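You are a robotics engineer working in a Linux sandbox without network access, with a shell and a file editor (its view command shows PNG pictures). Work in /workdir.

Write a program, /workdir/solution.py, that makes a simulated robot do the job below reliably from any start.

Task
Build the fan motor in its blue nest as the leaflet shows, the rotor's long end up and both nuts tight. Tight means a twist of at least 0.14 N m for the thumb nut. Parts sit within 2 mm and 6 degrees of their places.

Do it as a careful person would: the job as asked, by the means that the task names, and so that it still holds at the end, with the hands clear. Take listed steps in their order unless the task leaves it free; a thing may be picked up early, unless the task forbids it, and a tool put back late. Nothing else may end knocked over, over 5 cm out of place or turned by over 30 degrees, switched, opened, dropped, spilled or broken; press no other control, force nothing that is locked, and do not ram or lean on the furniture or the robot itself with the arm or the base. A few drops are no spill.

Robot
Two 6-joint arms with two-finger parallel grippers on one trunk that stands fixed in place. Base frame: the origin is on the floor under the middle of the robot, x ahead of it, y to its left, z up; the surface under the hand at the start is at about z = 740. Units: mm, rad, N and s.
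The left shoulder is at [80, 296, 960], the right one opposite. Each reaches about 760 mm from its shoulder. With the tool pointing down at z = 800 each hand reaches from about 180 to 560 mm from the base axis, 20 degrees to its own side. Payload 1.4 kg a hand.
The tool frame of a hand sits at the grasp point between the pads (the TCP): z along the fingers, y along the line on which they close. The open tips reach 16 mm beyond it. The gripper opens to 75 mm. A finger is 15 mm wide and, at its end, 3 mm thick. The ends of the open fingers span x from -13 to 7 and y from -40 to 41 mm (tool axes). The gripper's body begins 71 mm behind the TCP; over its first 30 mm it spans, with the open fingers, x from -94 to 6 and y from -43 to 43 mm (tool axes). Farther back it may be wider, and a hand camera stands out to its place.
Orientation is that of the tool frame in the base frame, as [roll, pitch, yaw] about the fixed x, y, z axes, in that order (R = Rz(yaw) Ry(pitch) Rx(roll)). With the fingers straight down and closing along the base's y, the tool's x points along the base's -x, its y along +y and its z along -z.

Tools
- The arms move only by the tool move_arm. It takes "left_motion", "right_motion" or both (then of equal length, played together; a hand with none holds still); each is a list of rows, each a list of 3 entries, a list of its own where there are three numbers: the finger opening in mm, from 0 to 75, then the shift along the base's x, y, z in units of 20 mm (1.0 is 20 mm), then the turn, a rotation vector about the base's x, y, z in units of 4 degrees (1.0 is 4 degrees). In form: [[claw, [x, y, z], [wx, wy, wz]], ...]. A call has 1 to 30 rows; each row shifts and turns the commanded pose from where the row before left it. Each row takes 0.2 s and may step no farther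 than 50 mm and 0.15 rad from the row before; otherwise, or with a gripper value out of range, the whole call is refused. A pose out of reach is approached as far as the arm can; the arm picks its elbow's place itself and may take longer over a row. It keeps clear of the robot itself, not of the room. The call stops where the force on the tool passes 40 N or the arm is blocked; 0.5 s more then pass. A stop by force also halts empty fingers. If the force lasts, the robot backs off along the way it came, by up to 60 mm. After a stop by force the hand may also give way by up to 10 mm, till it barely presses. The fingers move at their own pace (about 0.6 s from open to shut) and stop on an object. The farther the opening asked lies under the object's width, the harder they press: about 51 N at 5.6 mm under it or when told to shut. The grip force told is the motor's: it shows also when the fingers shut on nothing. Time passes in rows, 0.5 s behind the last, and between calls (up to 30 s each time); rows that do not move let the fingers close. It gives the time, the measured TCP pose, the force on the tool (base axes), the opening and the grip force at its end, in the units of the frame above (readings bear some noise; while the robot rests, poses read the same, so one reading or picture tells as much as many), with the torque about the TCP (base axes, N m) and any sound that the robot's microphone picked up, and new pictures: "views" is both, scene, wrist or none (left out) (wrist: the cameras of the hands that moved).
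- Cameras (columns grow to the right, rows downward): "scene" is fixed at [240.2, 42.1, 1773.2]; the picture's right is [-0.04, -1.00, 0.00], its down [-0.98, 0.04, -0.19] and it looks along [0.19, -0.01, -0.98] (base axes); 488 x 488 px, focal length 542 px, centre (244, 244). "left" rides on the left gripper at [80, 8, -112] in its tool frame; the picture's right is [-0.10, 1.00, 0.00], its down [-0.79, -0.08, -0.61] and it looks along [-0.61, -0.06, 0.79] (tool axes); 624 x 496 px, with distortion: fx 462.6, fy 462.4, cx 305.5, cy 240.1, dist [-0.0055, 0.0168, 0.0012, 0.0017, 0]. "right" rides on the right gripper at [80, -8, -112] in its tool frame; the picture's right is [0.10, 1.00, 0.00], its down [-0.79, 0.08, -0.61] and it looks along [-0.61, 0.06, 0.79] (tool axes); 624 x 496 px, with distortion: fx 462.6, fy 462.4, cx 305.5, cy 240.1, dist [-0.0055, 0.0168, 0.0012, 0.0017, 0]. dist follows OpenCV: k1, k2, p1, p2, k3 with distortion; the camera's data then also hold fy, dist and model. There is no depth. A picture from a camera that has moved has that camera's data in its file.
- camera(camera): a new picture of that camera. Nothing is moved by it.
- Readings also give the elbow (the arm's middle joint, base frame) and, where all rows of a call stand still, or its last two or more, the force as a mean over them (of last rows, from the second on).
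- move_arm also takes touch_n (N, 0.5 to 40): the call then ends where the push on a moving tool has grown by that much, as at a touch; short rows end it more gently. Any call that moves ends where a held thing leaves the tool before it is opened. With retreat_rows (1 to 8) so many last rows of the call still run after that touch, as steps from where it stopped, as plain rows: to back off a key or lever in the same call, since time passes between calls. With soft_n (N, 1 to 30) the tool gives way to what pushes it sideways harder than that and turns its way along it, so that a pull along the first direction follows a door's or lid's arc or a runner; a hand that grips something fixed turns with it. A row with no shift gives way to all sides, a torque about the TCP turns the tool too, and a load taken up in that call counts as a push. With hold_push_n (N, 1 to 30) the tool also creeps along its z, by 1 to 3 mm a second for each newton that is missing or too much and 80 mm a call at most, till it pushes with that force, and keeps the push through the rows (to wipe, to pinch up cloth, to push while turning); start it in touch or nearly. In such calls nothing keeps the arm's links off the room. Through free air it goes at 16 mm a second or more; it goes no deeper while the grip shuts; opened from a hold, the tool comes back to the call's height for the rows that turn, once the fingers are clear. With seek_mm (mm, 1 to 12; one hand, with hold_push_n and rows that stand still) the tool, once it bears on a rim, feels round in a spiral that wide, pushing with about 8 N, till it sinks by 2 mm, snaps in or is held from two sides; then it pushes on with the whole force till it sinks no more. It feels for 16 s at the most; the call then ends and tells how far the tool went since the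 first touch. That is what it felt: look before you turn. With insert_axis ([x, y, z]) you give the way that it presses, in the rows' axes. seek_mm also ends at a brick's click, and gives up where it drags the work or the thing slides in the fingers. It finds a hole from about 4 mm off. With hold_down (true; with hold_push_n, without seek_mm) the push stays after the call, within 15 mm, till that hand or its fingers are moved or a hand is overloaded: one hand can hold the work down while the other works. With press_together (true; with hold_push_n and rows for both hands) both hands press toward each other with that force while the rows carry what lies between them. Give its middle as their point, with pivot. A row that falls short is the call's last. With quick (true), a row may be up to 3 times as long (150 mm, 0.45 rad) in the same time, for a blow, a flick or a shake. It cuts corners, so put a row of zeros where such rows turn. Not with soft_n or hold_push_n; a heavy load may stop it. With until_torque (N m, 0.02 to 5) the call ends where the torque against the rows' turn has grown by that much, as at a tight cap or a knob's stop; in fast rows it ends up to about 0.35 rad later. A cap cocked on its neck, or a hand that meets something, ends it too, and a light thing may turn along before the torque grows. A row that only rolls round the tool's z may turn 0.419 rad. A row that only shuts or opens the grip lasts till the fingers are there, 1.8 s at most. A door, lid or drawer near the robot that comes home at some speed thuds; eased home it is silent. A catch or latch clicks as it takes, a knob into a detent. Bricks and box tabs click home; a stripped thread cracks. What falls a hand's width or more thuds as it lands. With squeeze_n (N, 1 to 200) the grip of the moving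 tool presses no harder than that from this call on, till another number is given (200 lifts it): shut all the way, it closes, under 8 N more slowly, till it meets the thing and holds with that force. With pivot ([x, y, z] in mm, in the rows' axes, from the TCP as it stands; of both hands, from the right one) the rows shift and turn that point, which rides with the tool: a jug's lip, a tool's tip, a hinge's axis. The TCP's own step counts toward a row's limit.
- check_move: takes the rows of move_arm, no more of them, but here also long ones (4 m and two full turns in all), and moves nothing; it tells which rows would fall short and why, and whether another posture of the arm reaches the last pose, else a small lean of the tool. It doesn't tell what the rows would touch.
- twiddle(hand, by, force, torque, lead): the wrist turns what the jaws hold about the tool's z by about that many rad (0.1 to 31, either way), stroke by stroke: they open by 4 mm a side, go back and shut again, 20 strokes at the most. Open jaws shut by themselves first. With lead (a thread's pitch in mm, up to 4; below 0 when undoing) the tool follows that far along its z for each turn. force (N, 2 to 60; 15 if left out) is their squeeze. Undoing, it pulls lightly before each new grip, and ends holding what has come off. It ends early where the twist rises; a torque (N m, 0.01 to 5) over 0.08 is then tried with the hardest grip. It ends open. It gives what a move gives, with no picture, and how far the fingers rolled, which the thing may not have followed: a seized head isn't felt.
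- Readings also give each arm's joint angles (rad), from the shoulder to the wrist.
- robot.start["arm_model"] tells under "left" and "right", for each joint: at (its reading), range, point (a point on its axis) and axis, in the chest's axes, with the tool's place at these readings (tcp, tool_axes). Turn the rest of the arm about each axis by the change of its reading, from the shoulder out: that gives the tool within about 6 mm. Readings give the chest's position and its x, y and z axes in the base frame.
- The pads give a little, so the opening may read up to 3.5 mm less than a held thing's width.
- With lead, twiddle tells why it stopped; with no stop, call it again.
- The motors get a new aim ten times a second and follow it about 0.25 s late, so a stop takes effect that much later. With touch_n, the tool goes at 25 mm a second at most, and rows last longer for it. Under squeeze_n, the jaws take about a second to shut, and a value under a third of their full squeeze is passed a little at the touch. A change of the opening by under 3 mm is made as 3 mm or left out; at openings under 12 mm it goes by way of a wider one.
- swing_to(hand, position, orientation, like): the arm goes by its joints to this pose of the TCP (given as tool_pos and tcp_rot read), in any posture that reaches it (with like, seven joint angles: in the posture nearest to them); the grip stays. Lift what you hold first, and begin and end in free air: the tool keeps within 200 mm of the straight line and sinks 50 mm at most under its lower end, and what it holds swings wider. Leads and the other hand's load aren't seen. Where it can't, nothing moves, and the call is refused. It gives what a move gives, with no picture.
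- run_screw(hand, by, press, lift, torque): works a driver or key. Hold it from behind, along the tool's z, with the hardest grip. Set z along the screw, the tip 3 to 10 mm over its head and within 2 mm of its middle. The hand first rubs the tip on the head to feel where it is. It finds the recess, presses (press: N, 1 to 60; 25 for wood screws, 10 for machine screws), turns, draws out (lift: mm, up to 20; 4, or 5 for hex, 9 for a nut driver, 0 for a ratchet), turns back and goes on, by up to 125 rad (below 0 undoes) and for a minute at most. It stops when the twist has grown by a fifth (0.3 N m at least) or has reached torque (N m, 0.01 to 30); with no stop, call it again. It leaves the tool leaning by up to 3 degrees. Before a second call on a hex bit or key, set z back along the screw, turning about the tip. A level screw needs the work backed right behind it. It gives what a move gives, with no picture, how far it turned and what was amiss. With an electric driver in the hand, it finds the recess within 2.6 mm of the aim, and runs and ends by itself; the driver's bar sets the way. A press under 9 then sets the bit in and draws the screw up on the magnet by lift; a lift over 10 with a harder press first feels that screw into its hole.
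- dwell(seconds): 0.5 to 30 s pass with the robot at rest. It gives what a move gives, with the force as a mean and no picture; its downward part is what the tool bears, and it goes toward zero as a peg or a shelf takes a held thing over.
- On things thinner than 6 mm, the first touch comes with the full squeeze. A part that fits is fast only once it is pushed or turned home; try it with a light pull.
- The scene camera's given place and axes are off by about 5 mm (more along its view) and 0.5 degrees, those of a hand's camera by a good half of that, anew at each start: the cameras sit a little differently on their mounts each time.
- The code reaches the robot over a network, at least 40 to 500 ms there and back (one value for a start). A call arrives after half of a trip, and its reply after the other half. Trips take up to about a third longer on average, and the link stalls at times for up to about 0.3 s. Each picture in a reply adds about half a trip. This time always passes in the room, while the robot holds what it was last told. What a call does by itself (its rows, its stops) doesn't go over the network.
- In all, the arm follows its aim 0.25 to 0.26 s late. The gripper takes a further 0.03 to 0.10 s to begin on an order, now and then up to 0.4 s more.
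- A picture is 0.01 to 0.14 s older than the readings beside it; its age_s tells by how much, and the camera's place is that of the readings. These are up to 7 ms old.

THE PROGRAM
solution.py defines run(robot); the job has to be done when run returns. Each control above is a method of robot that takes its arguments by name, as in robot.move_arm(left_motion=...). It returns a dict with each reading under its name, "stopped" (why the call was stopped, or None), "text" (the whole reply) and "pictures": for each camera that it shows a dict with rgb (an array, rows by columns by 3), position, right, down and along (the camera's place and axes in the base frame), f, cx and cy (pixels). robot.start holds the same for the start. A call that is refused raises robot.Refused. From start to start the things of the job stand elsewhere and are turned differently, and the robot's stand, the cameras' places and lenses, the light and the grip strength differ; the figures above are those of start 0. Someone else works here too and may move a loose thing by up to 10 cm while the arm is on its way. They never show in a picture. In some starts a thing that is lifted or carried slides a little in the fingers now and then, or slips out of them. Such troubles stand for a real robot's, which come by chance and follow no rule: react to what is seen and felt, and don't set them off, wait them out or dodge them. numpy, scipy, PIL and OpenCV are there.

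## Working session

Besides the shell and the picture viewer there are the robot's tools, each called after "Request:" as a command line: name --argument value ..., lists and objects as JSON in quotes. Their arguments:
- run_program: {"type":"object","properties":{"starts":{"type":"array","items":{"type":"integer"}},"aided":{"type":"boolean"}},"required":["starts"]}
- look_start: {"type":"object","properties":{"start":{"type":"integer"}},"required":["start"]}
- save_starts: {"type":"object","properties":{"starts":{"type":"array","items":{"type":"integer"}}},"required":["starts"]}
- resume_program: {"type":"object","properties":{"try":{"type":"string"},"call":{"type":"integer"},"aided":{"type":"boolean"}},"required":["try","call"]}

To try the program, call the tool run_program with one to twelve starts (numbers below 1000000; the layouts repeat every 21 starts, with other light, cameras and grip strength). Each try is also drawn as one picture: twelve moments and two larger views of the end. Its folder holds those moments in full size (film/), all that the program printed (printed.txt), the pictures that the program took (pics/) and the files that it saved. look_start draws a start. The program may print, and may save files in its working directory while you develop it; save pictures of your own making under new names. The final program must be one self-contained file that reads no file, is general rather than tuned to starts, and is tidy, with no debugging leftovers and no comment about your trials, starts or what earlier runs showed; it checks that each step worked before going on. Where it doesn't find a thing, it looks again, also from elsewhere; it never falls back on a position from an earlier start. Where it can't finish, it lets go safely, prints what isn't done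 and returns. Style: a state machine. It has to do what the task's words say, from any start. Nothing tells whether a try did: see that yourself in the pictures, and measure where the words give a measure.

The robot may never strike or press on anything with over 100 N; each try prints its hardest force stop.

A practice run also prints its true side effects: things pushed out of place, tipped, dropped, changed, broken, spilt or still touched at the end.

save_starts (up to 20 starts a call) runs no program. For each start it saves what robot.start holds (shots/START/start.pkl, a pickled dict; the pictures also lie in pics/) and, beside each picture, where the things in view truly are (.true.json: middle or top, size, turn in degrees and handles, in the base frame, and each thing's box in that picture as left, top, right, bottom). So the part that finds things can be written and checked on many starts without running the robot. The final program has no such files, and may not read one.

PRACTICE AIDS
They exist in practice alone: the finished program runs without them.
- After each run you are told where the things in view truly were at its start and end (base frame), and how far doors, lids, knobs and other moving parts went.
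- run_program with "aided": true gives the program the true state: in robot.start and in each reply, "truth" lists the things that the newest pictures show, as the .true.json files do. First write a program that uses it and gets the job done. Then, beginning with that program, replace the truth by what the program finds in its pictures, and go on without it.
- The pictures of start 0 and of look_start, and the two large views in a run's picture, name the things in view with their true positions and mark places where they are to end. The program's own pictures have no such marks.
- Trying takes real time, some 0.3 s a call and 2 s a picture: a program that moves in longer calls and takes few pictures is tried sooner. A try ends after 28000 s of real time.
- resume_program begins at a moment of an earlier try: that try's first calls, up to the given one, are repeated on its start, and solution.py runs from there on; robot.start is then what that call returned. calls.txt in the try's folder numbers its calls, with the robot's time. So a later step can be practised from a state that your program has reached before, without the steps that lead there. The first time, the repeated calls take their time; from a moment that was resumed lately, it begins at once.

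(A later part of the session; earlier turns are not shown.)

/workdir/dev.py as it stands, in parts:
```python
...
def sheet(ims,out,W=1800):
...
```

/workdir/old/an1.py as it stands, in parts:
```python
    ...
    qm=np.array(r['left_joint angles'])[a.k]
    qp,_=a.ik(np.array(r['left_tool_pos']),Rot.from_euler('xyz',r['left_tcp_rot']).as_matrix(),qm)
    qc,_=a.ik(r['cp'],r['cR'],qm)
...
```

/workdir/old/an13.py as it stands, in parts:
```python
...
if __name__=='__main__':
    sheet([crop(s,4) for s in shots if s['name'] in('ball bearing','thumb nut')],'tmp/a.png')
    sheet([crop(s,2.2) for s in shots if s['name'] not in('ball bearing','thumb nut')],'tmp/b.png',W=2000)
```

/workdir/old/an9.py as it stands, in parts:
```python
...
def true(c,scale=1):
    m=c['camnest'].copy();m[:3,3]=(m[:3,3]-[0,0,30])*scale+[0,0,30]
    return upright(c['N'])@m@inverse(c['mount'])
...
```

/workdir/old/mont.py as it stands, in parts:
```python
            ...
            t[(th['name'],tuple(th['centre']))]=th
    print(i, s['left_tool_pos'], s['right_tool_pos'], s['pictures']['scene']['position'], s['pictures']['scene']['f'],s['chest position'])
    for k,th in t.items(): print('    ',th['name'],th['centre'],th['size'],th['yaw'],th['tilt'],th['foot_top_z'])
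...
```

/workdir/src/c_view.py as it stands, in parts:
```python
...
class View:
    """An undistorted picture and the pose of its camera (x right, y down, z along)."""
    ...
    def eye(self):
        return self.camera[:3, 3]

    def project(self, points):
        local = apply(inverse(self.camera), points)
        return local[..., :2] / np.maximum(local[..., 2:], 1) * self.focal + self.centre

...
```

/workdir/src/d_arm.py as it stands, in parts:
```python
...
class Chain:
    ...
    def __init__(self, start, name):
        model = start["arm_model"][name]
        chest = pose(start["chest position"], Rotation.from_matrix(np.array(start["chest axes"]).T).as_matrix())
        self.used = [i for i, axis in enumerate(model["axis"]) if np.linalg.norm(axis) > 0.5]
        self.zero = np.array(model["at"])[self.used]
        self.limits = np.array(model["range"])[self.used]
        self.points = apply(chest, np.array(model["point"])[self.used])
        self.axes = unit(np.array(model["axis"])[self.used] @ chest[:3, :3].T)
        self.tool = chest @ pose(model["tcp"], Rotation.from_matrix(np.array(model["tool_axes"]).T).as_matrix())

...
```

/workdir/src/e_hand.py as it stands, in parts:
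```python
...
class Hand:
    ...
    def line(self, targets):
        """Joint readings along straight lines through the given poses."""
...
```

Request:
run_program --starts '[21,22,23,24,25,26,27,28,29,30,31]' --aided true

```text
start 21: the program crashed; ended at 6 s after 2 calls; force stops 0; side effects: none; picture: runs/029_start21/film.png
truly, at the start (base frame, mm): ball bearing middle [375.0, 290.0, 743.0], turned 59.0 degrees; ball bearing middle [471.0, 242.0, 743.0], turned 153.0 degrees; wound stator middle [564.0, 305.0, 758.0], turned -24.0 degrees; rotor middle [667.0, 159.0, 786.0], turned -28.0 degrees; front motor bracket middle [454.0, -231.0, 752.0], turned 71.0 degrees; thumb nut middle [640.0, 85.0, 746.0], turned -143.0 degrees; thumb nut middle [513.0, -36.0, 746.0], turned 20.0 degrees; rear motor bracket middle [535.0, 90.0, 783.0], turned -90.0 degrees
truly, at the end (base frame, mm): ball bearing middle [375.0, 290.0, 743.0], turned 59.0 degrees; ball bearing middle [471.0, 242.0, 743.0], turned 153.0 degrees; wound stator middle [564.0, 305.0, 758.0], turned -24.0 degrees; rotor middle [667.0, 159.0, 786.0], turned -28.0 degrees; front motor bracket middle [454.0, -231.0, 752.0], turned 71.0 degrees; thumb nut middle [640.0, 85.0, 746.0], turned -143.0 degrees; thumb nut middle [513.0, -36.0, 746.0], turned 20.0 degrees
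Traceback (most recent call last):
  File "solution.py", line 881, in run
    q=np.array([-.8,.05,1.6,1.25,1.57,0]);h.follow([q])
                                          ~~~~~~~~^^^^^
  File "solution.py", line 845, in follow
    self.play(aims, [self.claw if claw is None else claw] * len(aims), **options)
    ~~~~~~~~~^^^^^^^^^^^^^^^^^^^^^^^^^^^^^^^^^^^^^^^^^^^^^^^^^^^^^^^^^^^^^^^^^^^^
  File "solution.py", line 818, in play
    raise Trouble(reply["stopped"])
<run_path>.Trouble: stopped in row 14 (right hand): the arm was blocked (forearm on something outside); the commanded pose is now the measured one

start 22: the program crashed; ended at 6 s after 2 calls; force stops 1, the hardest at 40 N; side effects: none; picture: runs/029_start22/film.png
truly, at the start (base frame, mm): ball bearing middle [447.0, 117.0, 743.0], turned 10.0 degrees; ball bearing middle [554.0, 414.0, 743.0], turned 34.0 degrees; wound stator middle [650.0, 172.0, 758.0], turned -180.0 degrees; rotor middle [419.0, 237.0, 786.0], turned -60.0 degrees; front motor bracket middle [553.0, -96.0, 752.0], turned 109.0 degrees; thumb nut middle [331.0, 111.0, 746.0], turned -154.0 degrees; thumb nut middle [543.0, -180.0, 746.0], turned -48.0 degrees; rear motor bracket middle [535.0, 190.0, 783.0], turned -90.0 degrees
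truly, at the end (base frame, mm): ball bearing middle [447.0, 117.0, 743.0], turned 10.0 degrees; ball bearing middle [554.0, 414.0, 743.0], turned 34.0 degrees; wound stator middle [650.0, 172.0, 758.0], turned -180.0 degrees; rotor middle [419.0, 237.0, 786.0], turned -60.0 degrees; front motor bracket middle [553.0, -96.0, 752.0], turned 109.0 degrees; thumb nut middle [331.0, 111.0, 746.0], turned -154.0 degrees; thumb nut middle [543.0, -180.0, 746.0], turned -48.0 degrees
Traceback (most recent call last):
  File "solution.py", line 881, in run
    q=np.array([-.8,.05,1.6,1.25,1.57,0]);h.follow([q])
                                          ~~~~~~~~^^^^^
  File "solution.py", line 845, in follow
    self.play(aims, [self.claw if claw is None else claw] * len(aims), **options)
    ~~~~~~~~~^^^^^^^^^^^^^^^^^^^^^^^^^^^^^^^^^^^^^^^^^^^^^^^^^^^^^^^^^^^^^^^^^^^^
  File "solution.py", line 818, in play
    raise Trouble(reply["stopped"])
<run_path>.Trouble: stopped in row 13 (right hand): the force on the tool passed its limit at 40 N (the readings are from after the stop); the commanded pose is now the measured one

start 23: the program ran to its end; ended at 6 s after 3 calls; force stops 0; side effects: none; picture: runs/029_start23/film.png
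truly, at the start (base frame, mm): ball bearing middle [653.0, -1.0, 743.0], turned -92.0 degrees; ball bearing middle [451.0, 244.0, 743.0], turned 97.0 degrees; wound stator middle [550.0, 179.0, 758.0], turned 141.0 degrees; rotor middle [651.0, 152.0, 786.0], turned 0.0 degrees; front motor bracket middle [400.0, -45.0, 752.0], turned 44.0 degrees; thumb nut middle [461.0, 170.0, 746.0], turned -140.0 degrees; thumb nut middle [542.0, -231.0, 746.0], turned 5.0 degrees; rear motor bracket middle [535.0, 40.0, 783.0], turned -90.0 degrees
truly, at the end (base frame, mm): ball bearing middle [653.0, -1.0, 743.0], turned -92.0 degrees; ball bearing middle [451.0, 244.0, 743.0], turned 97.0 degrees; wound stator middle [550.0, 179.0, 758.0], turned 141.0 degrees; rotor middle [651.0, 152.0, 786.0], turned 0.0 degrees; front motor bracket middle [400.0, -45.0, 752.0], turned 44.0 degrees; thumb nut middle [461.0, 170.0, 746.0], turned -140.0 degrees; thumb nut middle [542.0, -231.0, 746.0], turned 5.0 degrees

start 24: the program crashed; ended at 5 s after 2 calls; force stops 0; side effects: none; picture: runs/029_start24/film.png
truly, at the start (base frame, mm): ball bearing middle [472.0, 294.0, 743.0], turned -137.0 degrees; ball bearing middle [496.0, -4.0, 743.0], turned 70.0 degrees; wound stator middle [631.0, 168.0, 758.0], turned -161.0 degrees; rotor middle [515.0, -62.0, 786.0], turned -133.0 degrees; front motor bracket middle [390.0, -64.0, 752.0], turned 76.0 degrees; thumb nut middle [582.0, 289.0, 746.0], turned -27.0 degrees; thumb nut middle [424.0, 184.0, 746.0], turned -149.0 degrees; rear motor bracket middle [535.0, 140.0, 783.0], turned -90.0 degrees
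truly, at the end (base frame, mm): ball bearing middle [472.0, 294.0, 743.0], turned -137.0 degrees; ball bearing middle [496.0, -4.0, 743.0], turned 70.0 degrees; wound stator middle [631.0, 168.0, 758.0], turned -161.0 degrees; rotor middle [515.0, -62.0, 786.0], turned -133.0 degrees; front motor bracket middle [390.0, -64.0, 752.0], turned 76.0 degrees; thumb nut middle [582.0, 289.0, 746.0], turned -27.0 degrees; thumb nut middle [424.0, 184.0, 746.0], turned -149.0 degrees
Traceback (most recent call last):
  File "solution.py", line 881, in run
    q=np.array([-.8,.05,1.6,1.25,1.57,0]);h.follow([q])
                                          ~~~~~~~~^^^^^
  File "solution.py", line 845, in follow
    self.play(aims, [self.claw if claw is None else claw] * len(aims), **options)
    ~~~~~~~~~^^^^^^^^^^^^^^^^^^^^^^^^^^^^^^^^^^^^^^^^^^^^^^^^^^^^^^^^^^^^^^^^^^^^
  File "solution.py", line 818, in play
    raise Trouble(reply["stopped"])
<run_path>.Trouble: stopped in row 8 (right hand): the arm was blocked; the commanded pose is now the measured one

start 25: the program ran to its end; ended at 6 s after 3 calls; force stops 0; side effects: none; picture: runs/029_start25/film.png
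truly, at the start (base frame, mm): ball bearing middle [394.0, -120.0, 743.0], turned -128.0 degrees; ball bearing middle [458.0, 155.0, 743.0], turned -105.0 degrees; wound stator middle [564.0, 141.0, 758.0], turned 31.0 degrees; rotor middle [668.0, 31.0, 786.0], turned 56.0 degrees; front motor bracket middle [362.0, -219.0, 752.0], turned 57.0 degrees; thumb nut middle [449.0, -50.0, 746.0], turned -62.0 degrees; thumb nut middle [336.0, -56.0, 746.0], turned -129.0 degrees; rear motor bracket middle [535.0, -10.0, 783.0], turned -90.0 degrees
truly, at the end (base frame, mm): ball bearing middle [394.0, -120.0, 743.0], turned -128.0 degrees; ball bearing middle [458.0, 155.0, 743.0], turned -105.0 degrees; wound stator middle [564.0, 141.0, 758.0], turned 31.0 degrees; rotor middle [668.0, 31.0, 786.0], turned 56.0 degrees; front motor bracket middle [362.0, -219.0, 752.0], turned 57.0 degrees; thumb nut middle [449.0, -50.0, 746.0], turned -62.0 degrees; thumb nut middle [336.0, -56.0, 746.0], turned -129.0 degrees

start 26: the program ran to its end; ended at 5 s after 3 calls; force stops 0; side effects: none; picture: runs/029_start26/film.png
truly, at the start (base frame, mm): ball bearing middle [431.0, -84.0, 743.0], turned 134.0 degrees; ball bearing middle [648.0, 218.0, 743.0], turned 31.0 degrees; wound stator middle [393.0, 3.0, 758.0], turned -178.0 degrees; rotor middle [619.0, 61.0, 786.0], turned 45.0 degrees; front motor bracket middle [424.0, -304.0, 752.0], turned -109.0 degrees; thumb nut middle [655.0, -30.0, 746.0], turned -157.0 degrees; thumb nut middle [518.0, -383.0, 746.0], turned 24.0 degrees; rear motor bracket middle [535.0, -10.0, 783.0], turned -90.0 degrees
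truly, at the end (base frame, mm): ball bearing middle [431.0, -84.0, 743.0], turned 134.0 degrees; ball bearing middle [648.0, 218.0, 743.0], turned 31.0 degrees; wound stator middle [393.0, 3.0, 758.0], turned -178.0 degrees; rotor middle [619.0, 61.0, 786.0], turned 45.0 degrees; front motor bracket middle [424.0, -304.0, 752.0], turned -109.0 degrees; thumb nut middle [655.0, -30.0, 746.0], turned -157.0 degrees; thumb nut middle [518.0, -383.0, 746.0], turned 24.0 degrees

start 27: the program ran to its end; ended at 7 s after 3 calls; force stops 0; side effects: none; picture: runs/029_start27/film.png
truly, at the start (base frame, mm): ball bearing middle [424.0, -34.0, 743.0], turned -44.0 degrees; ball bearing middle [519.0, 102.0, 743.0], turned 67.0 degrees; wound stator middle [565.0, 215.0, 758.0], turned -113.0 degrees; rotor middle [461.0, 23.0, 786.0], turned -98.0 degrees; front motor bracket middle [548.0, -287.0, 752.0], turned -144.0 degrees; thumb nut middle [431.0, 91.0, 746.0], turned -148.0 degrees; thumb nut middle [600.0, 130.0, 746.0], turned 106.0 degrees; rear motor bracket middle [585.0, -10.0, 783.0], turned -90.0 degrees
truly, at the end (base frame, mm): ball bearing middle [424.0, -34.0, 743.0], turned -44.0 degrees; ball bearing middle [519.0, 102.0, 743.0], turned 67.0 degrees; wound stator middle [565.0, 215.0, 758.0], turned -113.0 degrees; rotor middle [461.0, 23.0, 786.0], turned -98.0 degrees; front motor bracket middle [548.0, -287.0, 752.0], turned -144.0 degrees; thumb nut middle [431.0, 91.0, 746.0], turned -148.0 degrees; thumb nut middle [600.0, 130.0, 746.0], turned 106.0 degrees

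start 28: the program ran to its end; ended at 6 s after 3 calls; force stops 0; side effects: none; picture: runs/029_start28/film.png
truly, at the start (base frame, mm): ball bearing middle [628.0, -36.0, 743.0], turned 79.0 degrees; ball bearing middle [508.0, 285.0, 743.0], turned 90.0 degrees; wound stator middle [552.0, 144.0, 758.0], turned 84.0 degrees; rotor middle [653.0, -165.0, 786.0], turned -140.0 degrees; front motor bracket middle [458.0, -261.0, 752.0], turned 138.0 degrees; thumb nut middle [485.0, 122.0, 746.0], turned -124.0 degrees; thumb nut middle [435.0, -109.0, 746.0], turned 109.0 degrees; rear motor bracket middle [535.0, -10.0, 783.0], turned -90.0 degrees
truly, at the end (base frame, mm): ball bearing middle [628.0, -36.0, 743.0], turned 79.0 degrees; ball bearing middle [508.0, 285.0, 743.0], turned 90.0 degrees; wound stator middle [552.0, 144.0, 758.0], turned 84.0 degrees; rotor middle [653.0, -165.0, 786.0], turned -140.0 degrees; front motor bracket middle [458.0, -261.0, 752.0], turned 138.0 degrees; thumb nut middle [485.0, 122.0, 746.0], turned -124.0 degrees; thumb nut middle [435.0, -109.0, 746.0], turned 109.0 degrees

start 29: the program ran to its end; ended at 6 s after 3 calls; force stops 0; side effects: none; picture: runs/029_start29/film.png
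truly, at the start (base frame, mm): ball bearing middle [688.0, 43.0, 743.0], turned -108.0 degrees; ball bearing middle [368.0, 77.0, 743.0], turned 169.0 degrees; wound stator middle [531.0, 164.0, 758.0], turned 123.0 degrees; rotor middle [414.0, 21.0, 786.0], turned 66.0 degrees; front motor bracket middle [426.0, -86.0, 752.0], turned -178.0 degrees; thumb nut middle [465.0, 79.0, 746.0], turned 5.0 degrees; thumb nut middle [368.0, -227.0, 746.0], turned -146.0 degrees; rear motor bracket middle [535.0, -10.0, 783.0], turned -90.0 degrees
truly, at the end (base frame, mm): ball bearing middle [688.0, 43.0, 743.0], turned -108.0 degrees; ball bearing middle [368.0, 77.0, 743.0], turned 169.0 degrees; wound stator middle [531.0, 164.0, 758.0], turned 123.0 degrees; rotor middle [414.0, 21.0, 786.0], turned 66.0 degrees; front motor bracket middle [426.0, -86.0, 752.0], turned -178.0 degrees; thumb nut middle [465.0, 79.0, 746.0], turned 5.0 degrees; thumb nut middle [368.0, -227.0, 746.0], turned -146.0 degrees

start 30: the program crashed; ended at 6 s after 2 calls; force stops 1, the hardest at 40 N; side effects: none; picture: runs/029_start30/film.png
truly, at the start (base frame, mm): ball bearing middle [436.0, 452.0, 743.0], turned 1.0 degrees; ball bearing middle [483.0, 100.0, 743.0], turned 41.0 degrees; wound stator middle [662.0, 44.0, 758.0], turned 40.0 degrees; rotor middle [470.0, 44.0, 786.0], turned -138.0 degrees; front motor bracket middle [371.0, 148.0, 752.0], turned -74.0 degrees; thumb nut middle [579.0, 288.0, 746.0], turned -91.0 degrees; thumb nut middle [662.0, -103.0, 746.0], turned 128.0 degrees; rear motor bracket middle [535.0, 190.0, 783.0], turned -90.0 degrees
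truly, at the end (base frame, mm): ball bearing middle [436.0, 452.0, 743.0], turned 1.0 degrees; ball bearing middle [483.0, 100.0, 743.0], turned 41.0 degrees; wound stator middle [662.0, 44.0, 758.0], turned 40.0 degrees; rotor middle [470.0, 44.0, 786.0], turned -138.0 degrees; front motor bracket middle [371.0, 148.0, 752.0], turned -74.0 degrees; thumb nut middle [579.0, 288.0, 746.0], turned -91.0 degrees; thumb nut middle [662.0, -103.0, 746.0], turned 128.0 degrees
Traceback (most recent call last):
  File "solution.py", line 881, in run
    q=np.array([-.8,.05,1.6,1.25,1.57,0]);h.follow([q])
                                          ~~~~~~~~^^^^^
  File "solution.py", line 845, in follow
    self.play(aims, [self.claw if claw is None else claw] * len(aims), **options)
    ~~~~~~~~~^^^^^^^^^^^^^^^^^^^^^^^^^^^^^^^^^^^^^^^^^^^^^^^^^^^^^^^^^^^^^^^^^^^^
  File "solution.py", line 818, in play
    raise Trouble(reply["stopped"])
<run_path>.Trouble: stopped in row 15 (right hand): the force on the tool passed its limit at 40 N (the readings are from after the stop); the commanded pose is now the measured one

start 31: the program crashed; ended at 6 s after 2 calls; force stops 1, the hardest at 40 N; side effects: none; picture: runs/029_start31/film.png
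truly, at the start (base frame, mm): ball bearing middle [447.0, 14.0, 743.0], turned -66.0 degrees; ball bearing middle [522.0, 347.0, 743.0], turned 114.0 degrees; wound stator middle [660.0, 298.0, 758.0], turned 90.0 degrees; rotor middle [377.0, 37.0, 786.0], turned -85.0 degrees; front motor bracket middle [386.0, 133.0, 752.0], turned 27.0 degrees; thumb nut middle [391.0, 314.0, 746.0], turned 116.0 degrees; thumb nut middle [504.0, -53.0, 746.0], turned 100.0 degrees; rear motor bracket middle [535.0, 190.0, 783.0], turned -90.0 degrees
truly, at the end (base frame, mm): ball bearing middle [447.0, 14.0, 743.0], turned -66.0 degrees; ball bearing middle [522.0, 347.0, 743.0], turned 114.0 degrees; wound stator middle [660.0, 298.0, 758.0], turned 90.0 degrees; rotor middle [377.0, 37.0, 786.0], turned -85.0 degrees; front motor bracket middle [386.0, 133.0, 752.0], turned 27.0 degrees; thumb nut middle [391.0, 314.0, 746.0], turned 116.0 degrees; thumb nut middle [504.0, -53.0, 746.0], turned 100.0 degrees
Traceback (most recent call last):
  File "solution.py", line 881, in run
    q=np.array([-.8,.05,1.6,1.25,1.57,0]);h.follow([q])
                                          ~~~~~~~~^^^^^
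  File "solution.py", line 845, in follow
    self.play(aims, [self.claw if claw is None else claw] * len(aims), **options)
    ~~~~~~~~~^^^^^^^^^^^^^^^^^^^^^^^^^^^^^^^^^^^^^^^^^^^^^^^^^^^^^^^^^^^^^^^^^^^^
  File "solution.py", line 818, in play
    raise Trouble(reply["stopped"])
<run_path>.Trouble: stopped in row 13 (right hand): the force on the tool passed its limit at 40 N (the readings are from after the stop); the commanded pose is now the measured one
```

View /workdir/runs/029_start22/film.png

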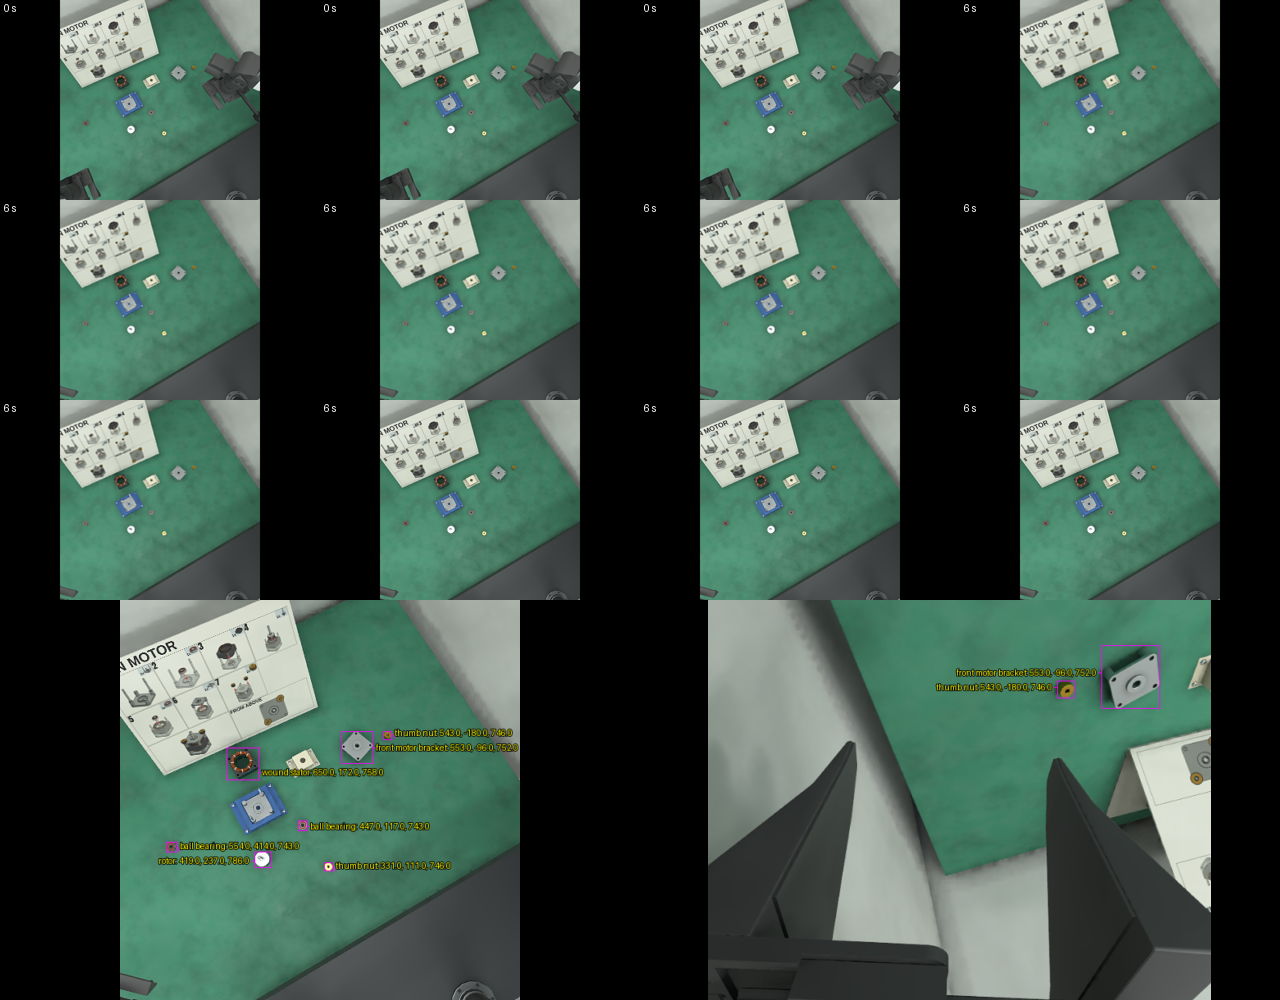

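```bash
cd /workdir && ls runs/029_start22 runs/029_start22/film runs/029_start23 runs/029_start23/pics; cat runs/029_start22/calls.txt
```

```text
runs/029_start22:
calls.txt
film
film.png
pics
printed.txt
solution.py

runs/029_start22/film:
00_0s.png
01_0s.png
02_0s.png
03_6s.png
04_6s.png
05_6s.png
06_6s.png
07_6s.png
08_6s.png
09_6s.png
10_6s.png
11_6s.png

runs/029_start23:
calls.txt
film
film.png
pics
printed.txt
scene.pkl
solution.py

runs/029_start23/pics:
000_left.json
000_left.png
000_right.json
000_right.png
000_scene.json
000_scene.png
004_scene.json
004_scene.png
1 2.4 s move_arm
2 5.9 s move_arm
```

```bash
cd /workdir && cat > t1.py <<'E'
from dev import *
def ortho(v,z=740,x=(100,1200),y=(-900,1100),s=4):
    X,Y=np.meshgrid(np.arange(x[1],x[0],-s),np.arange(y[1],y[0],-s),indexing='ij')
    px=v.project(np.stack([X,Y,0*X+z],-1)).astype(np.float32)
    im=cv2.remap(v.rgb,px[...,0],px[...,1],cv2.INTER_LINEAR).astype(np.uint8)[:,:,::-1].copy()
    return im
ims=[]
for k in range(20):
    s=pickle.load(open(f'shots/{k}/start.pkl','rb'));v=View(s['pictures']['scene']);im=ortho(v,s=5)
    for n in ('left','right'):
        w=View(s['pictures'][n]);i2=ortho(w,s=5);m=(im.sum(2)==0)&(i2.sum(2)>0)
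        X,Y=np.meshgrid(np.arange(1200,100,-5),np.arange(1100,-900,-5),indexing='ij')
        m&=(np.stack([X,Y,0*X+740],-1)-w.eye)@w.camera[:3,2]>20
        im[m]=i2[m]
    for y in range(-800,1100,200): cv2.line(im,((1100-y)//5,0),((1100-y)//5,8 if y else 20),(0,255,255),1)
    cv2.putText(im,str(k),(5,30),0,.6,(0,255,255),1);ims.append(im)
    print(k,v.eye.round(),v.focal[0].round(),np.round(s['left_tool_pos']),np.round(s['right_tool_pos']),np.round(s['chest position']))
sheet(ims,'tmp/a.png',1620)
E
python t1.py
```

```text
0 [ 240.   42. 1773.] 542.0 [ 316.  238. 1011.] [266. -62. 965.] [ -0.   0. 960.]
1 [ 276. -135. 1679.] 559.0 [302. 143. 999.] [ 318. -105.  966.] [  0.   0. 960.]
2 [ 280.  276. 1755.] 562.0 [ 267.  459. 1023.] [ 302. -142.  966.] [  0.   0. 960.]
3 [ 299. -207. 1772.] 555.0 [ 296.  262. 1014.] [ 298. -398.  963.] [ -0.  -0. 960.]
4 [ 248.  666. 1343.] 487.0 [315. 108. 988.] [ 299. -149.  966.] [  0.   0. 960.]
5 [ 248.  -82. 1864.] 420.0 [ 305.  391. 1000.] [ 201. -522.  965.] [ -0.  -0. 960.]
6 [ 314.  256. 1785.] 588.0 [261. 464. 964.] [ 312. -115.  966.] [ -0.   0. 960.]
7 [ 279.  233. 1746.] 525.0 [280. 442. 964.] [ 280. -179. 1021.] [  0.   0. 960.]
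8 [ 250.  342. 1790.] 539.0 [270. 454. 963.] [ 294. -156. 1012.] [ -0.  -0. 960.]
9 [ 140.  222. 1765.] 564.0 [ 215.  512. 1018.] [271. -21. 993.] [  0.   0. 960.]
10 [  85.  357. 2027.] 670.0 [311. 245. 988.] [267. -56. 965.] [  0.  -0. 960.]
11 [ 308. -162. 1693.] 505.0 [301. 142. 966.] [ 307. -128.  965.] [ -0.   0. 960.]
12 [ 196. -120. 1730.] 529.0 [ 252.  101. 1022.] [ 362. -250.  965.] [  0.  -0. 960.]
13 [ -23.  569. 1211.] 484.0 [314. 108. 966.] [ 256. -472.  963.] [ -0.  -0. 960.]
14 [ 195. -278. 1745.] 590.0 [ 305.  134. 1017.] [ 255. -472.  987.] [ -0.   0. 960.]
15 [  32. -145. 1776.] 538.0 [262. 468. 964.] [ 264. -460. 1010.] [ -0.   0. 960.]
16 [ 217. -179. 1824.] 645.0 [256. 469. 964.] [ 269. -456.  986.] [ -0.   0. 960.]
17 [  84.   14. 2092.] 670.0 [312. 121. 966.] [ 287. -170.  998.] [  0.   0. 960.]
18 [ 283.  791. 1473.] 524.0 [248. 484. 997.] [ 279. -446.  988.] [  0.   0. 960.]
19 [ 282. -265. 1742.] 534.0 [312. 116. 966.] [ 265. -459. 1009.] [ -0.   0. 960.]
```

View /workdir/tmp/a.png

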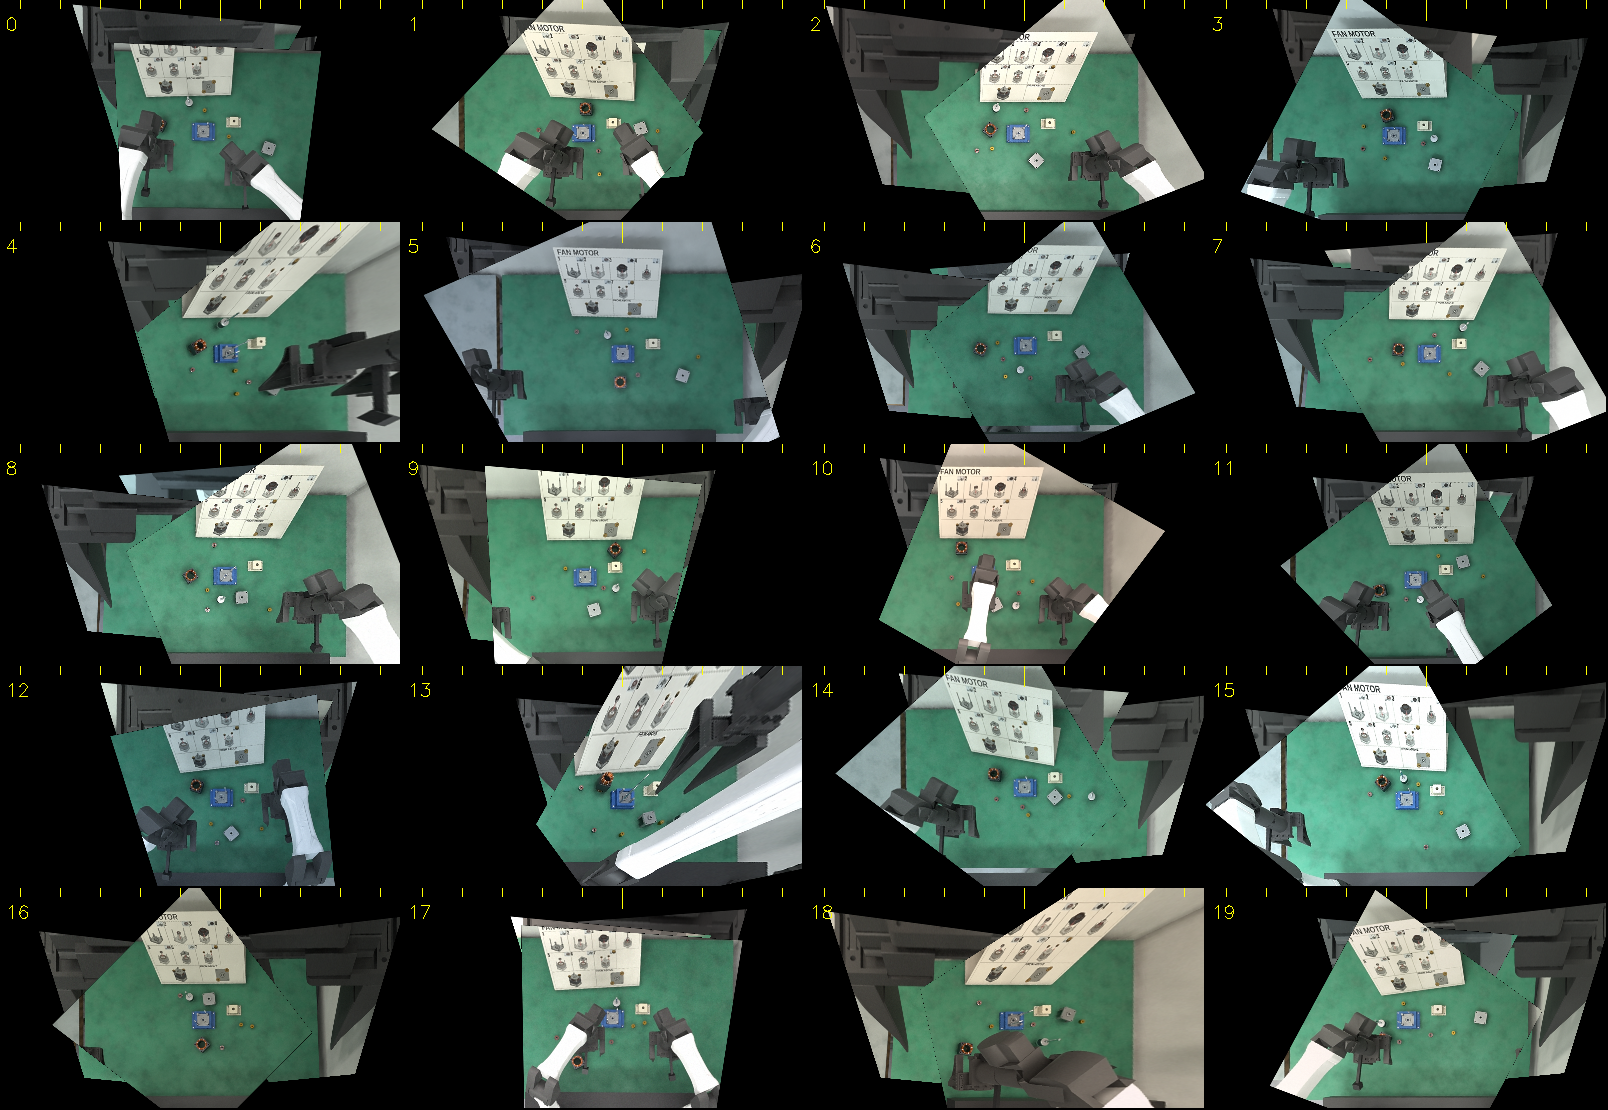

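```bash
cd /workdir && cat > scenes.py <<'E'
from dev import *
def all_scenes():
    out=[]
    for k in range(20):
        s=pickle.load(open(f'shots/{k}/start.pkl','rb'));t=json.load(open(f'shots/{k}/pics/000_scene.true.json'))
        out.append((f's{k}',s['pictures']['scene'],t if isinstance(t,list) else t.get('things',t),s))
    for f in sorted(glob.glob('runs/*/scene.pkl')):
        p,t,t0=pickle.load(open(f,'rb'))[:3];out.append((f.split('/')[1][1:].replace('_start','_'),p,t,None))
    return out
E
cat > t1.py <<'E'
from scenes import *
S=all_scenes();print(S[0][2][:2])
H={'ball bearing':7,'thumb nut':12,'wound stator':35,'rotor':40,'front motor bracket':20}
ims=[]
for name,h in H.items():
    R=24 if h<15 else 54;n=0
    for tag,p,T,s in S:
        v=View(p)
        for t in T:
            if t['name']!=name or n>=44: continue
            g=np.linspace(R,-R,80);X,Y=np.meshgrid(t['centre'][0]+g,t['centre'][1]+g,indexing='ij')
            px=v.project(np.stack([X,Y,0*X+740+h],-1)).astype(np.float32)
            im=cv2.remap(v.rgb,px[...,0],px[...,1],cv2.INTER_LINEAR).astype(np.uint8)[:,:,::-1].copy()
            cv2.putText(im,tag,(1,9),0,.3,(0,255,255),1);ims.append(im);n+=1
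    ims+= [np.zeros((80,80,3),np.uint8)]*(-len(ims)%22)
sheet(ims,'tmp/a.png',82*22)
E
python t1.py; cat old/exp5.py
```

```text
[{'name': 'ball bearing', 'centre': [375.0, 290.0, 743.0], 'size': [22.0, 22.0, 7.0], 'yaw': 59.0, 'tilt': 0, 'foot_top_z': [740.0, 747.0]}, {'name': 'ball bearing', 'centre': [471.0, 242.0, 743.0], 'size': [22.0, 22.0, 7.0], 'yaw': 153.0, 'tilt': 0, 'foot_top_z': [740.0, 747.0]}]
def main(robot):
    L,R,tr,N,held,k=resume(robot,'016_start0','st');name='wound stator'
    G=lambda z,off=(0,0):shifted(L.subject@upright([0,0,z],k*math.pi/2),[*off,0])
    rng=np.random.default_rng(0)
    for i in range(10):
        off=rng.uniform(-1.5,1.5,2)*(i>0)
        L.free=True;L.go(G(76,off)@inverse(held),pace=6,look=True);held=observe(L,N,name,held)
        L.go(G(72.5,off)@inverse(held),pace=3,look=True);held=observe(L,N,name,held);a=rel(L,held,G(70.5))
        L.free=False;L.go(shifted(L.place,UP*(-a[2]-6)),pace=1.5,look=True);held=observe(L,N,name,held)
        print(off,'from',a,'to',rel(L,held,G(70.5)),L.last,'stack',difference(L.subject,N)[[0,1,5]]*D6[[0,1,5]],L.reply['left_ft_force'])
        L.go(shifted(L.place,UP*12),pace=3)
```

View /workdir/tmp/a.png

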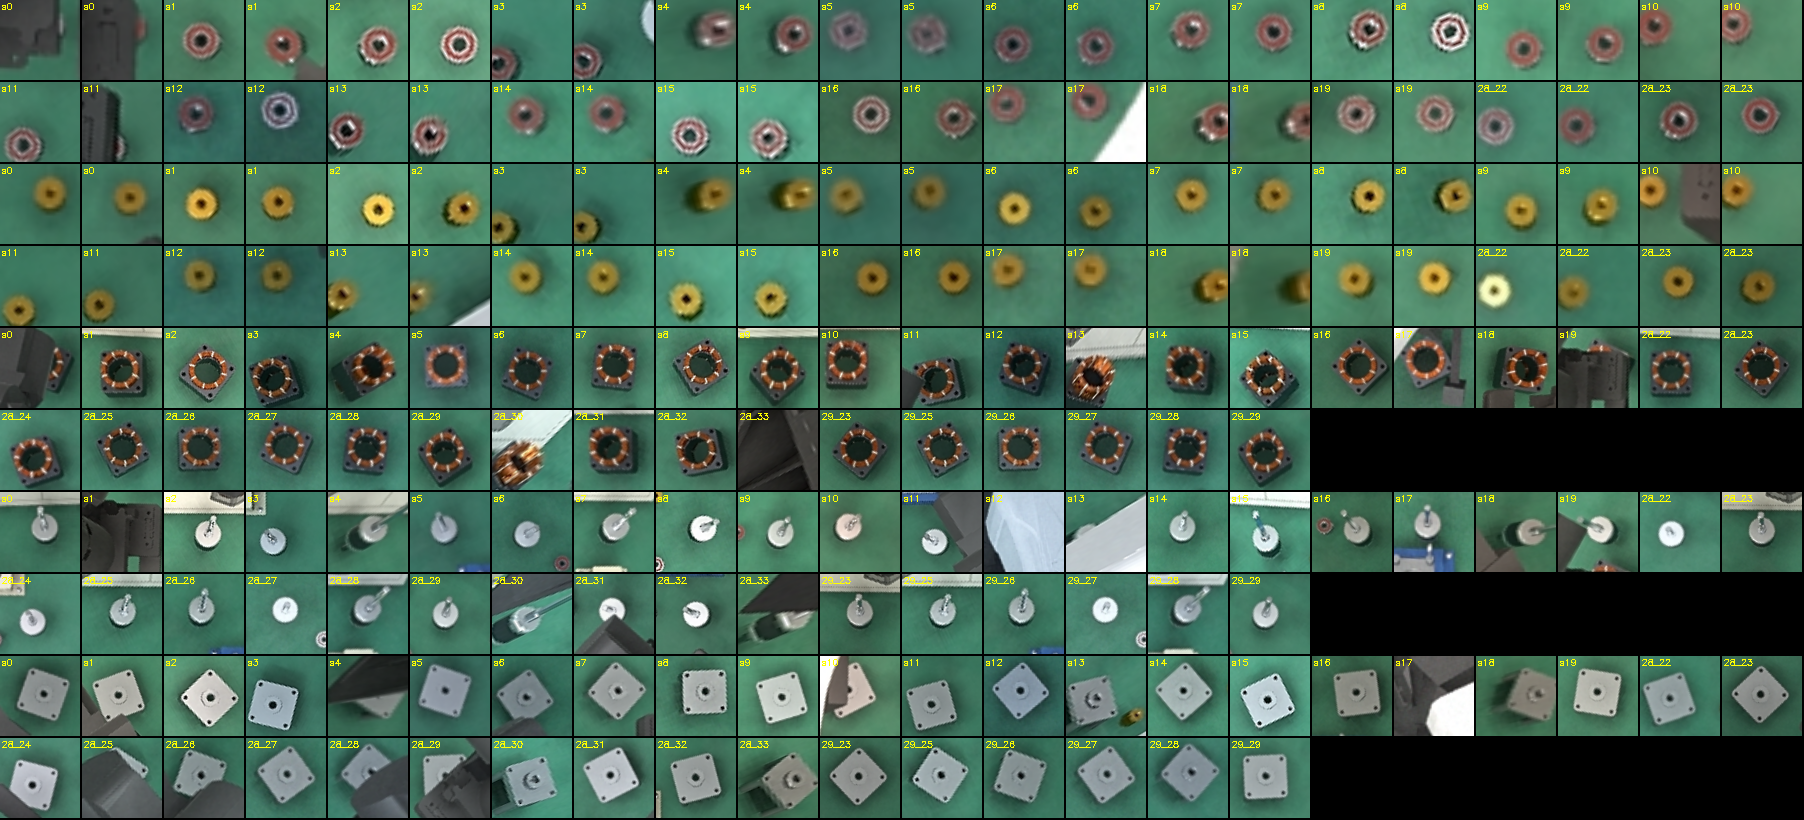

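```bash
cd /workdir && cat > t1.py <<'E'
from scenes import *
S=all_scenes()
def chroma(rgb):
    l=np.log(rgb+10.);c=np.stack([l[...,0]-l[...,1],l[...,2]-l[...,1],l.mean(-1)],-1)
    g=(c[...,0]<-.22)&(c[...,1]<.1)
    return c-np.median(c[g],0),np.median(c[g],0),g.mean()
ims=[]
for tag,p,T,s in S[:20:2]+S[20:32:3]:
  for v in [View(p)]+([View(s['pictures']['right'])] if s else []):
    c,m,f=chroma(v.rgb);print(tag,v.eye.round(),m,round(f,2))
    h=np.histogram2d(c[...,1].ravel(),c[...,0].ravel(),bins=[200,150],range=[[-2,2],[-1,2]])[0]
    im=np.zeros((200,150,3));
    for k in range(3): im[...,2-k]=np.histogram2d(c[...,1].ravel(),c[...,0].ravel(),bins=[200,150],range=[[-2,2],[-1,2]],weights=v.rgb[...,k].ravel())[0]/np.maximum(h,1)
    im=cv2.resize(im.astype(np.uint8),None,fx=1.5,fy=1.5,interpolation=cv2.INTER_NEAREST)
    for a in np.arange(-1,2.1,.5): cv2.line(im,(int((a+1)*75),0),(int((a+1)*75),300),(60,60,60),1)
    for a in np.arange(-2,2.1,.5): cv2.line(im,(0,int((a+2)*75)),(300,int((a+2)*75)),(60,60,60),1)
    cv2.putText(im,tag,(1,12),0,.4,(0,255,255),1);ims.append(im)
sheet(ims,'tmp/a.png',227*8)
E
python t1.py
```

```text
s0 [ 240.   42. 1773.] [-0.54 -0.2   4.51] 0.51
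s0 [ 186.  -71. 1075.] [-0.57 -0.21  4.62] 0.62
s2 [ 280.  276. 1755.] [-0.48 -0.23  4.81] 0.55
s2 [ 222. -152. 1076.] [-0.5  -0.25  4.69] 0.62
s4 [ 248.  666. 1343.] [-0.55 -0.21  4.61] 0.41
s4 [ 219. -158. 1076.] [-0.54 -0.21  4.83] 0.61
s6 [ 314.  256. 1785.] [-0.59 -0.16  4.52] 0.58
s6 [ 233. -125. 1076.] [-0.62 -0.15  4.71] 0.62
s8 [ 250.  342. 1790.] [-0.53 -0.21  4.77] 0.49
s8 [ 215. -165. 1122.] [-0.68 -0.14  4.76] 0.63
s10 [  85.  357. 2027.] [-0.44 -0.25  4.73] 0.49
s10 [ 187.  -65. 1076.] [-0.5  -0.22  4.64] 0.62
s12 [ 196. -120. 1730.] [-0.63 -0.11  4.41] 0.47
s12 [ 282. -258. 1074.] [-0.58 -0.17  4.64] 0.58
s14 [ 195. -278. 1745.] [-0.6  -0.21  4.71] 0.57
s14 [ 176. -479. 1098.] [-0.56 -0.23  4.73] 0.56
s16 [ 217. -179. 1824.] [-0.5  -0.25  4.53] 0.68
s16 [ 189. -463. 1096.] [-0.52 -0.24  4.39] 0.42
s18 [ 283.  791. 1473.] [-0.48 -0.28  4.64] 0.31
s18 [ 199. -452. 1099.] [-0.54 -0.26  4.53] 0.48
28_22 [ 298.  162. 1744.] [-0.57 -0.19  4.67] 0.56
28_25 [ 323.  149. 1734.] [-0.58 -0.19  4.64] 0.47
28_28 [ 218.  277. 1724.] [-0.6  -0.14  4.64] 0.51
28_31 [ 317. -123. 1704.] [-0.53 -0.18  4.7 ] 0.59
```

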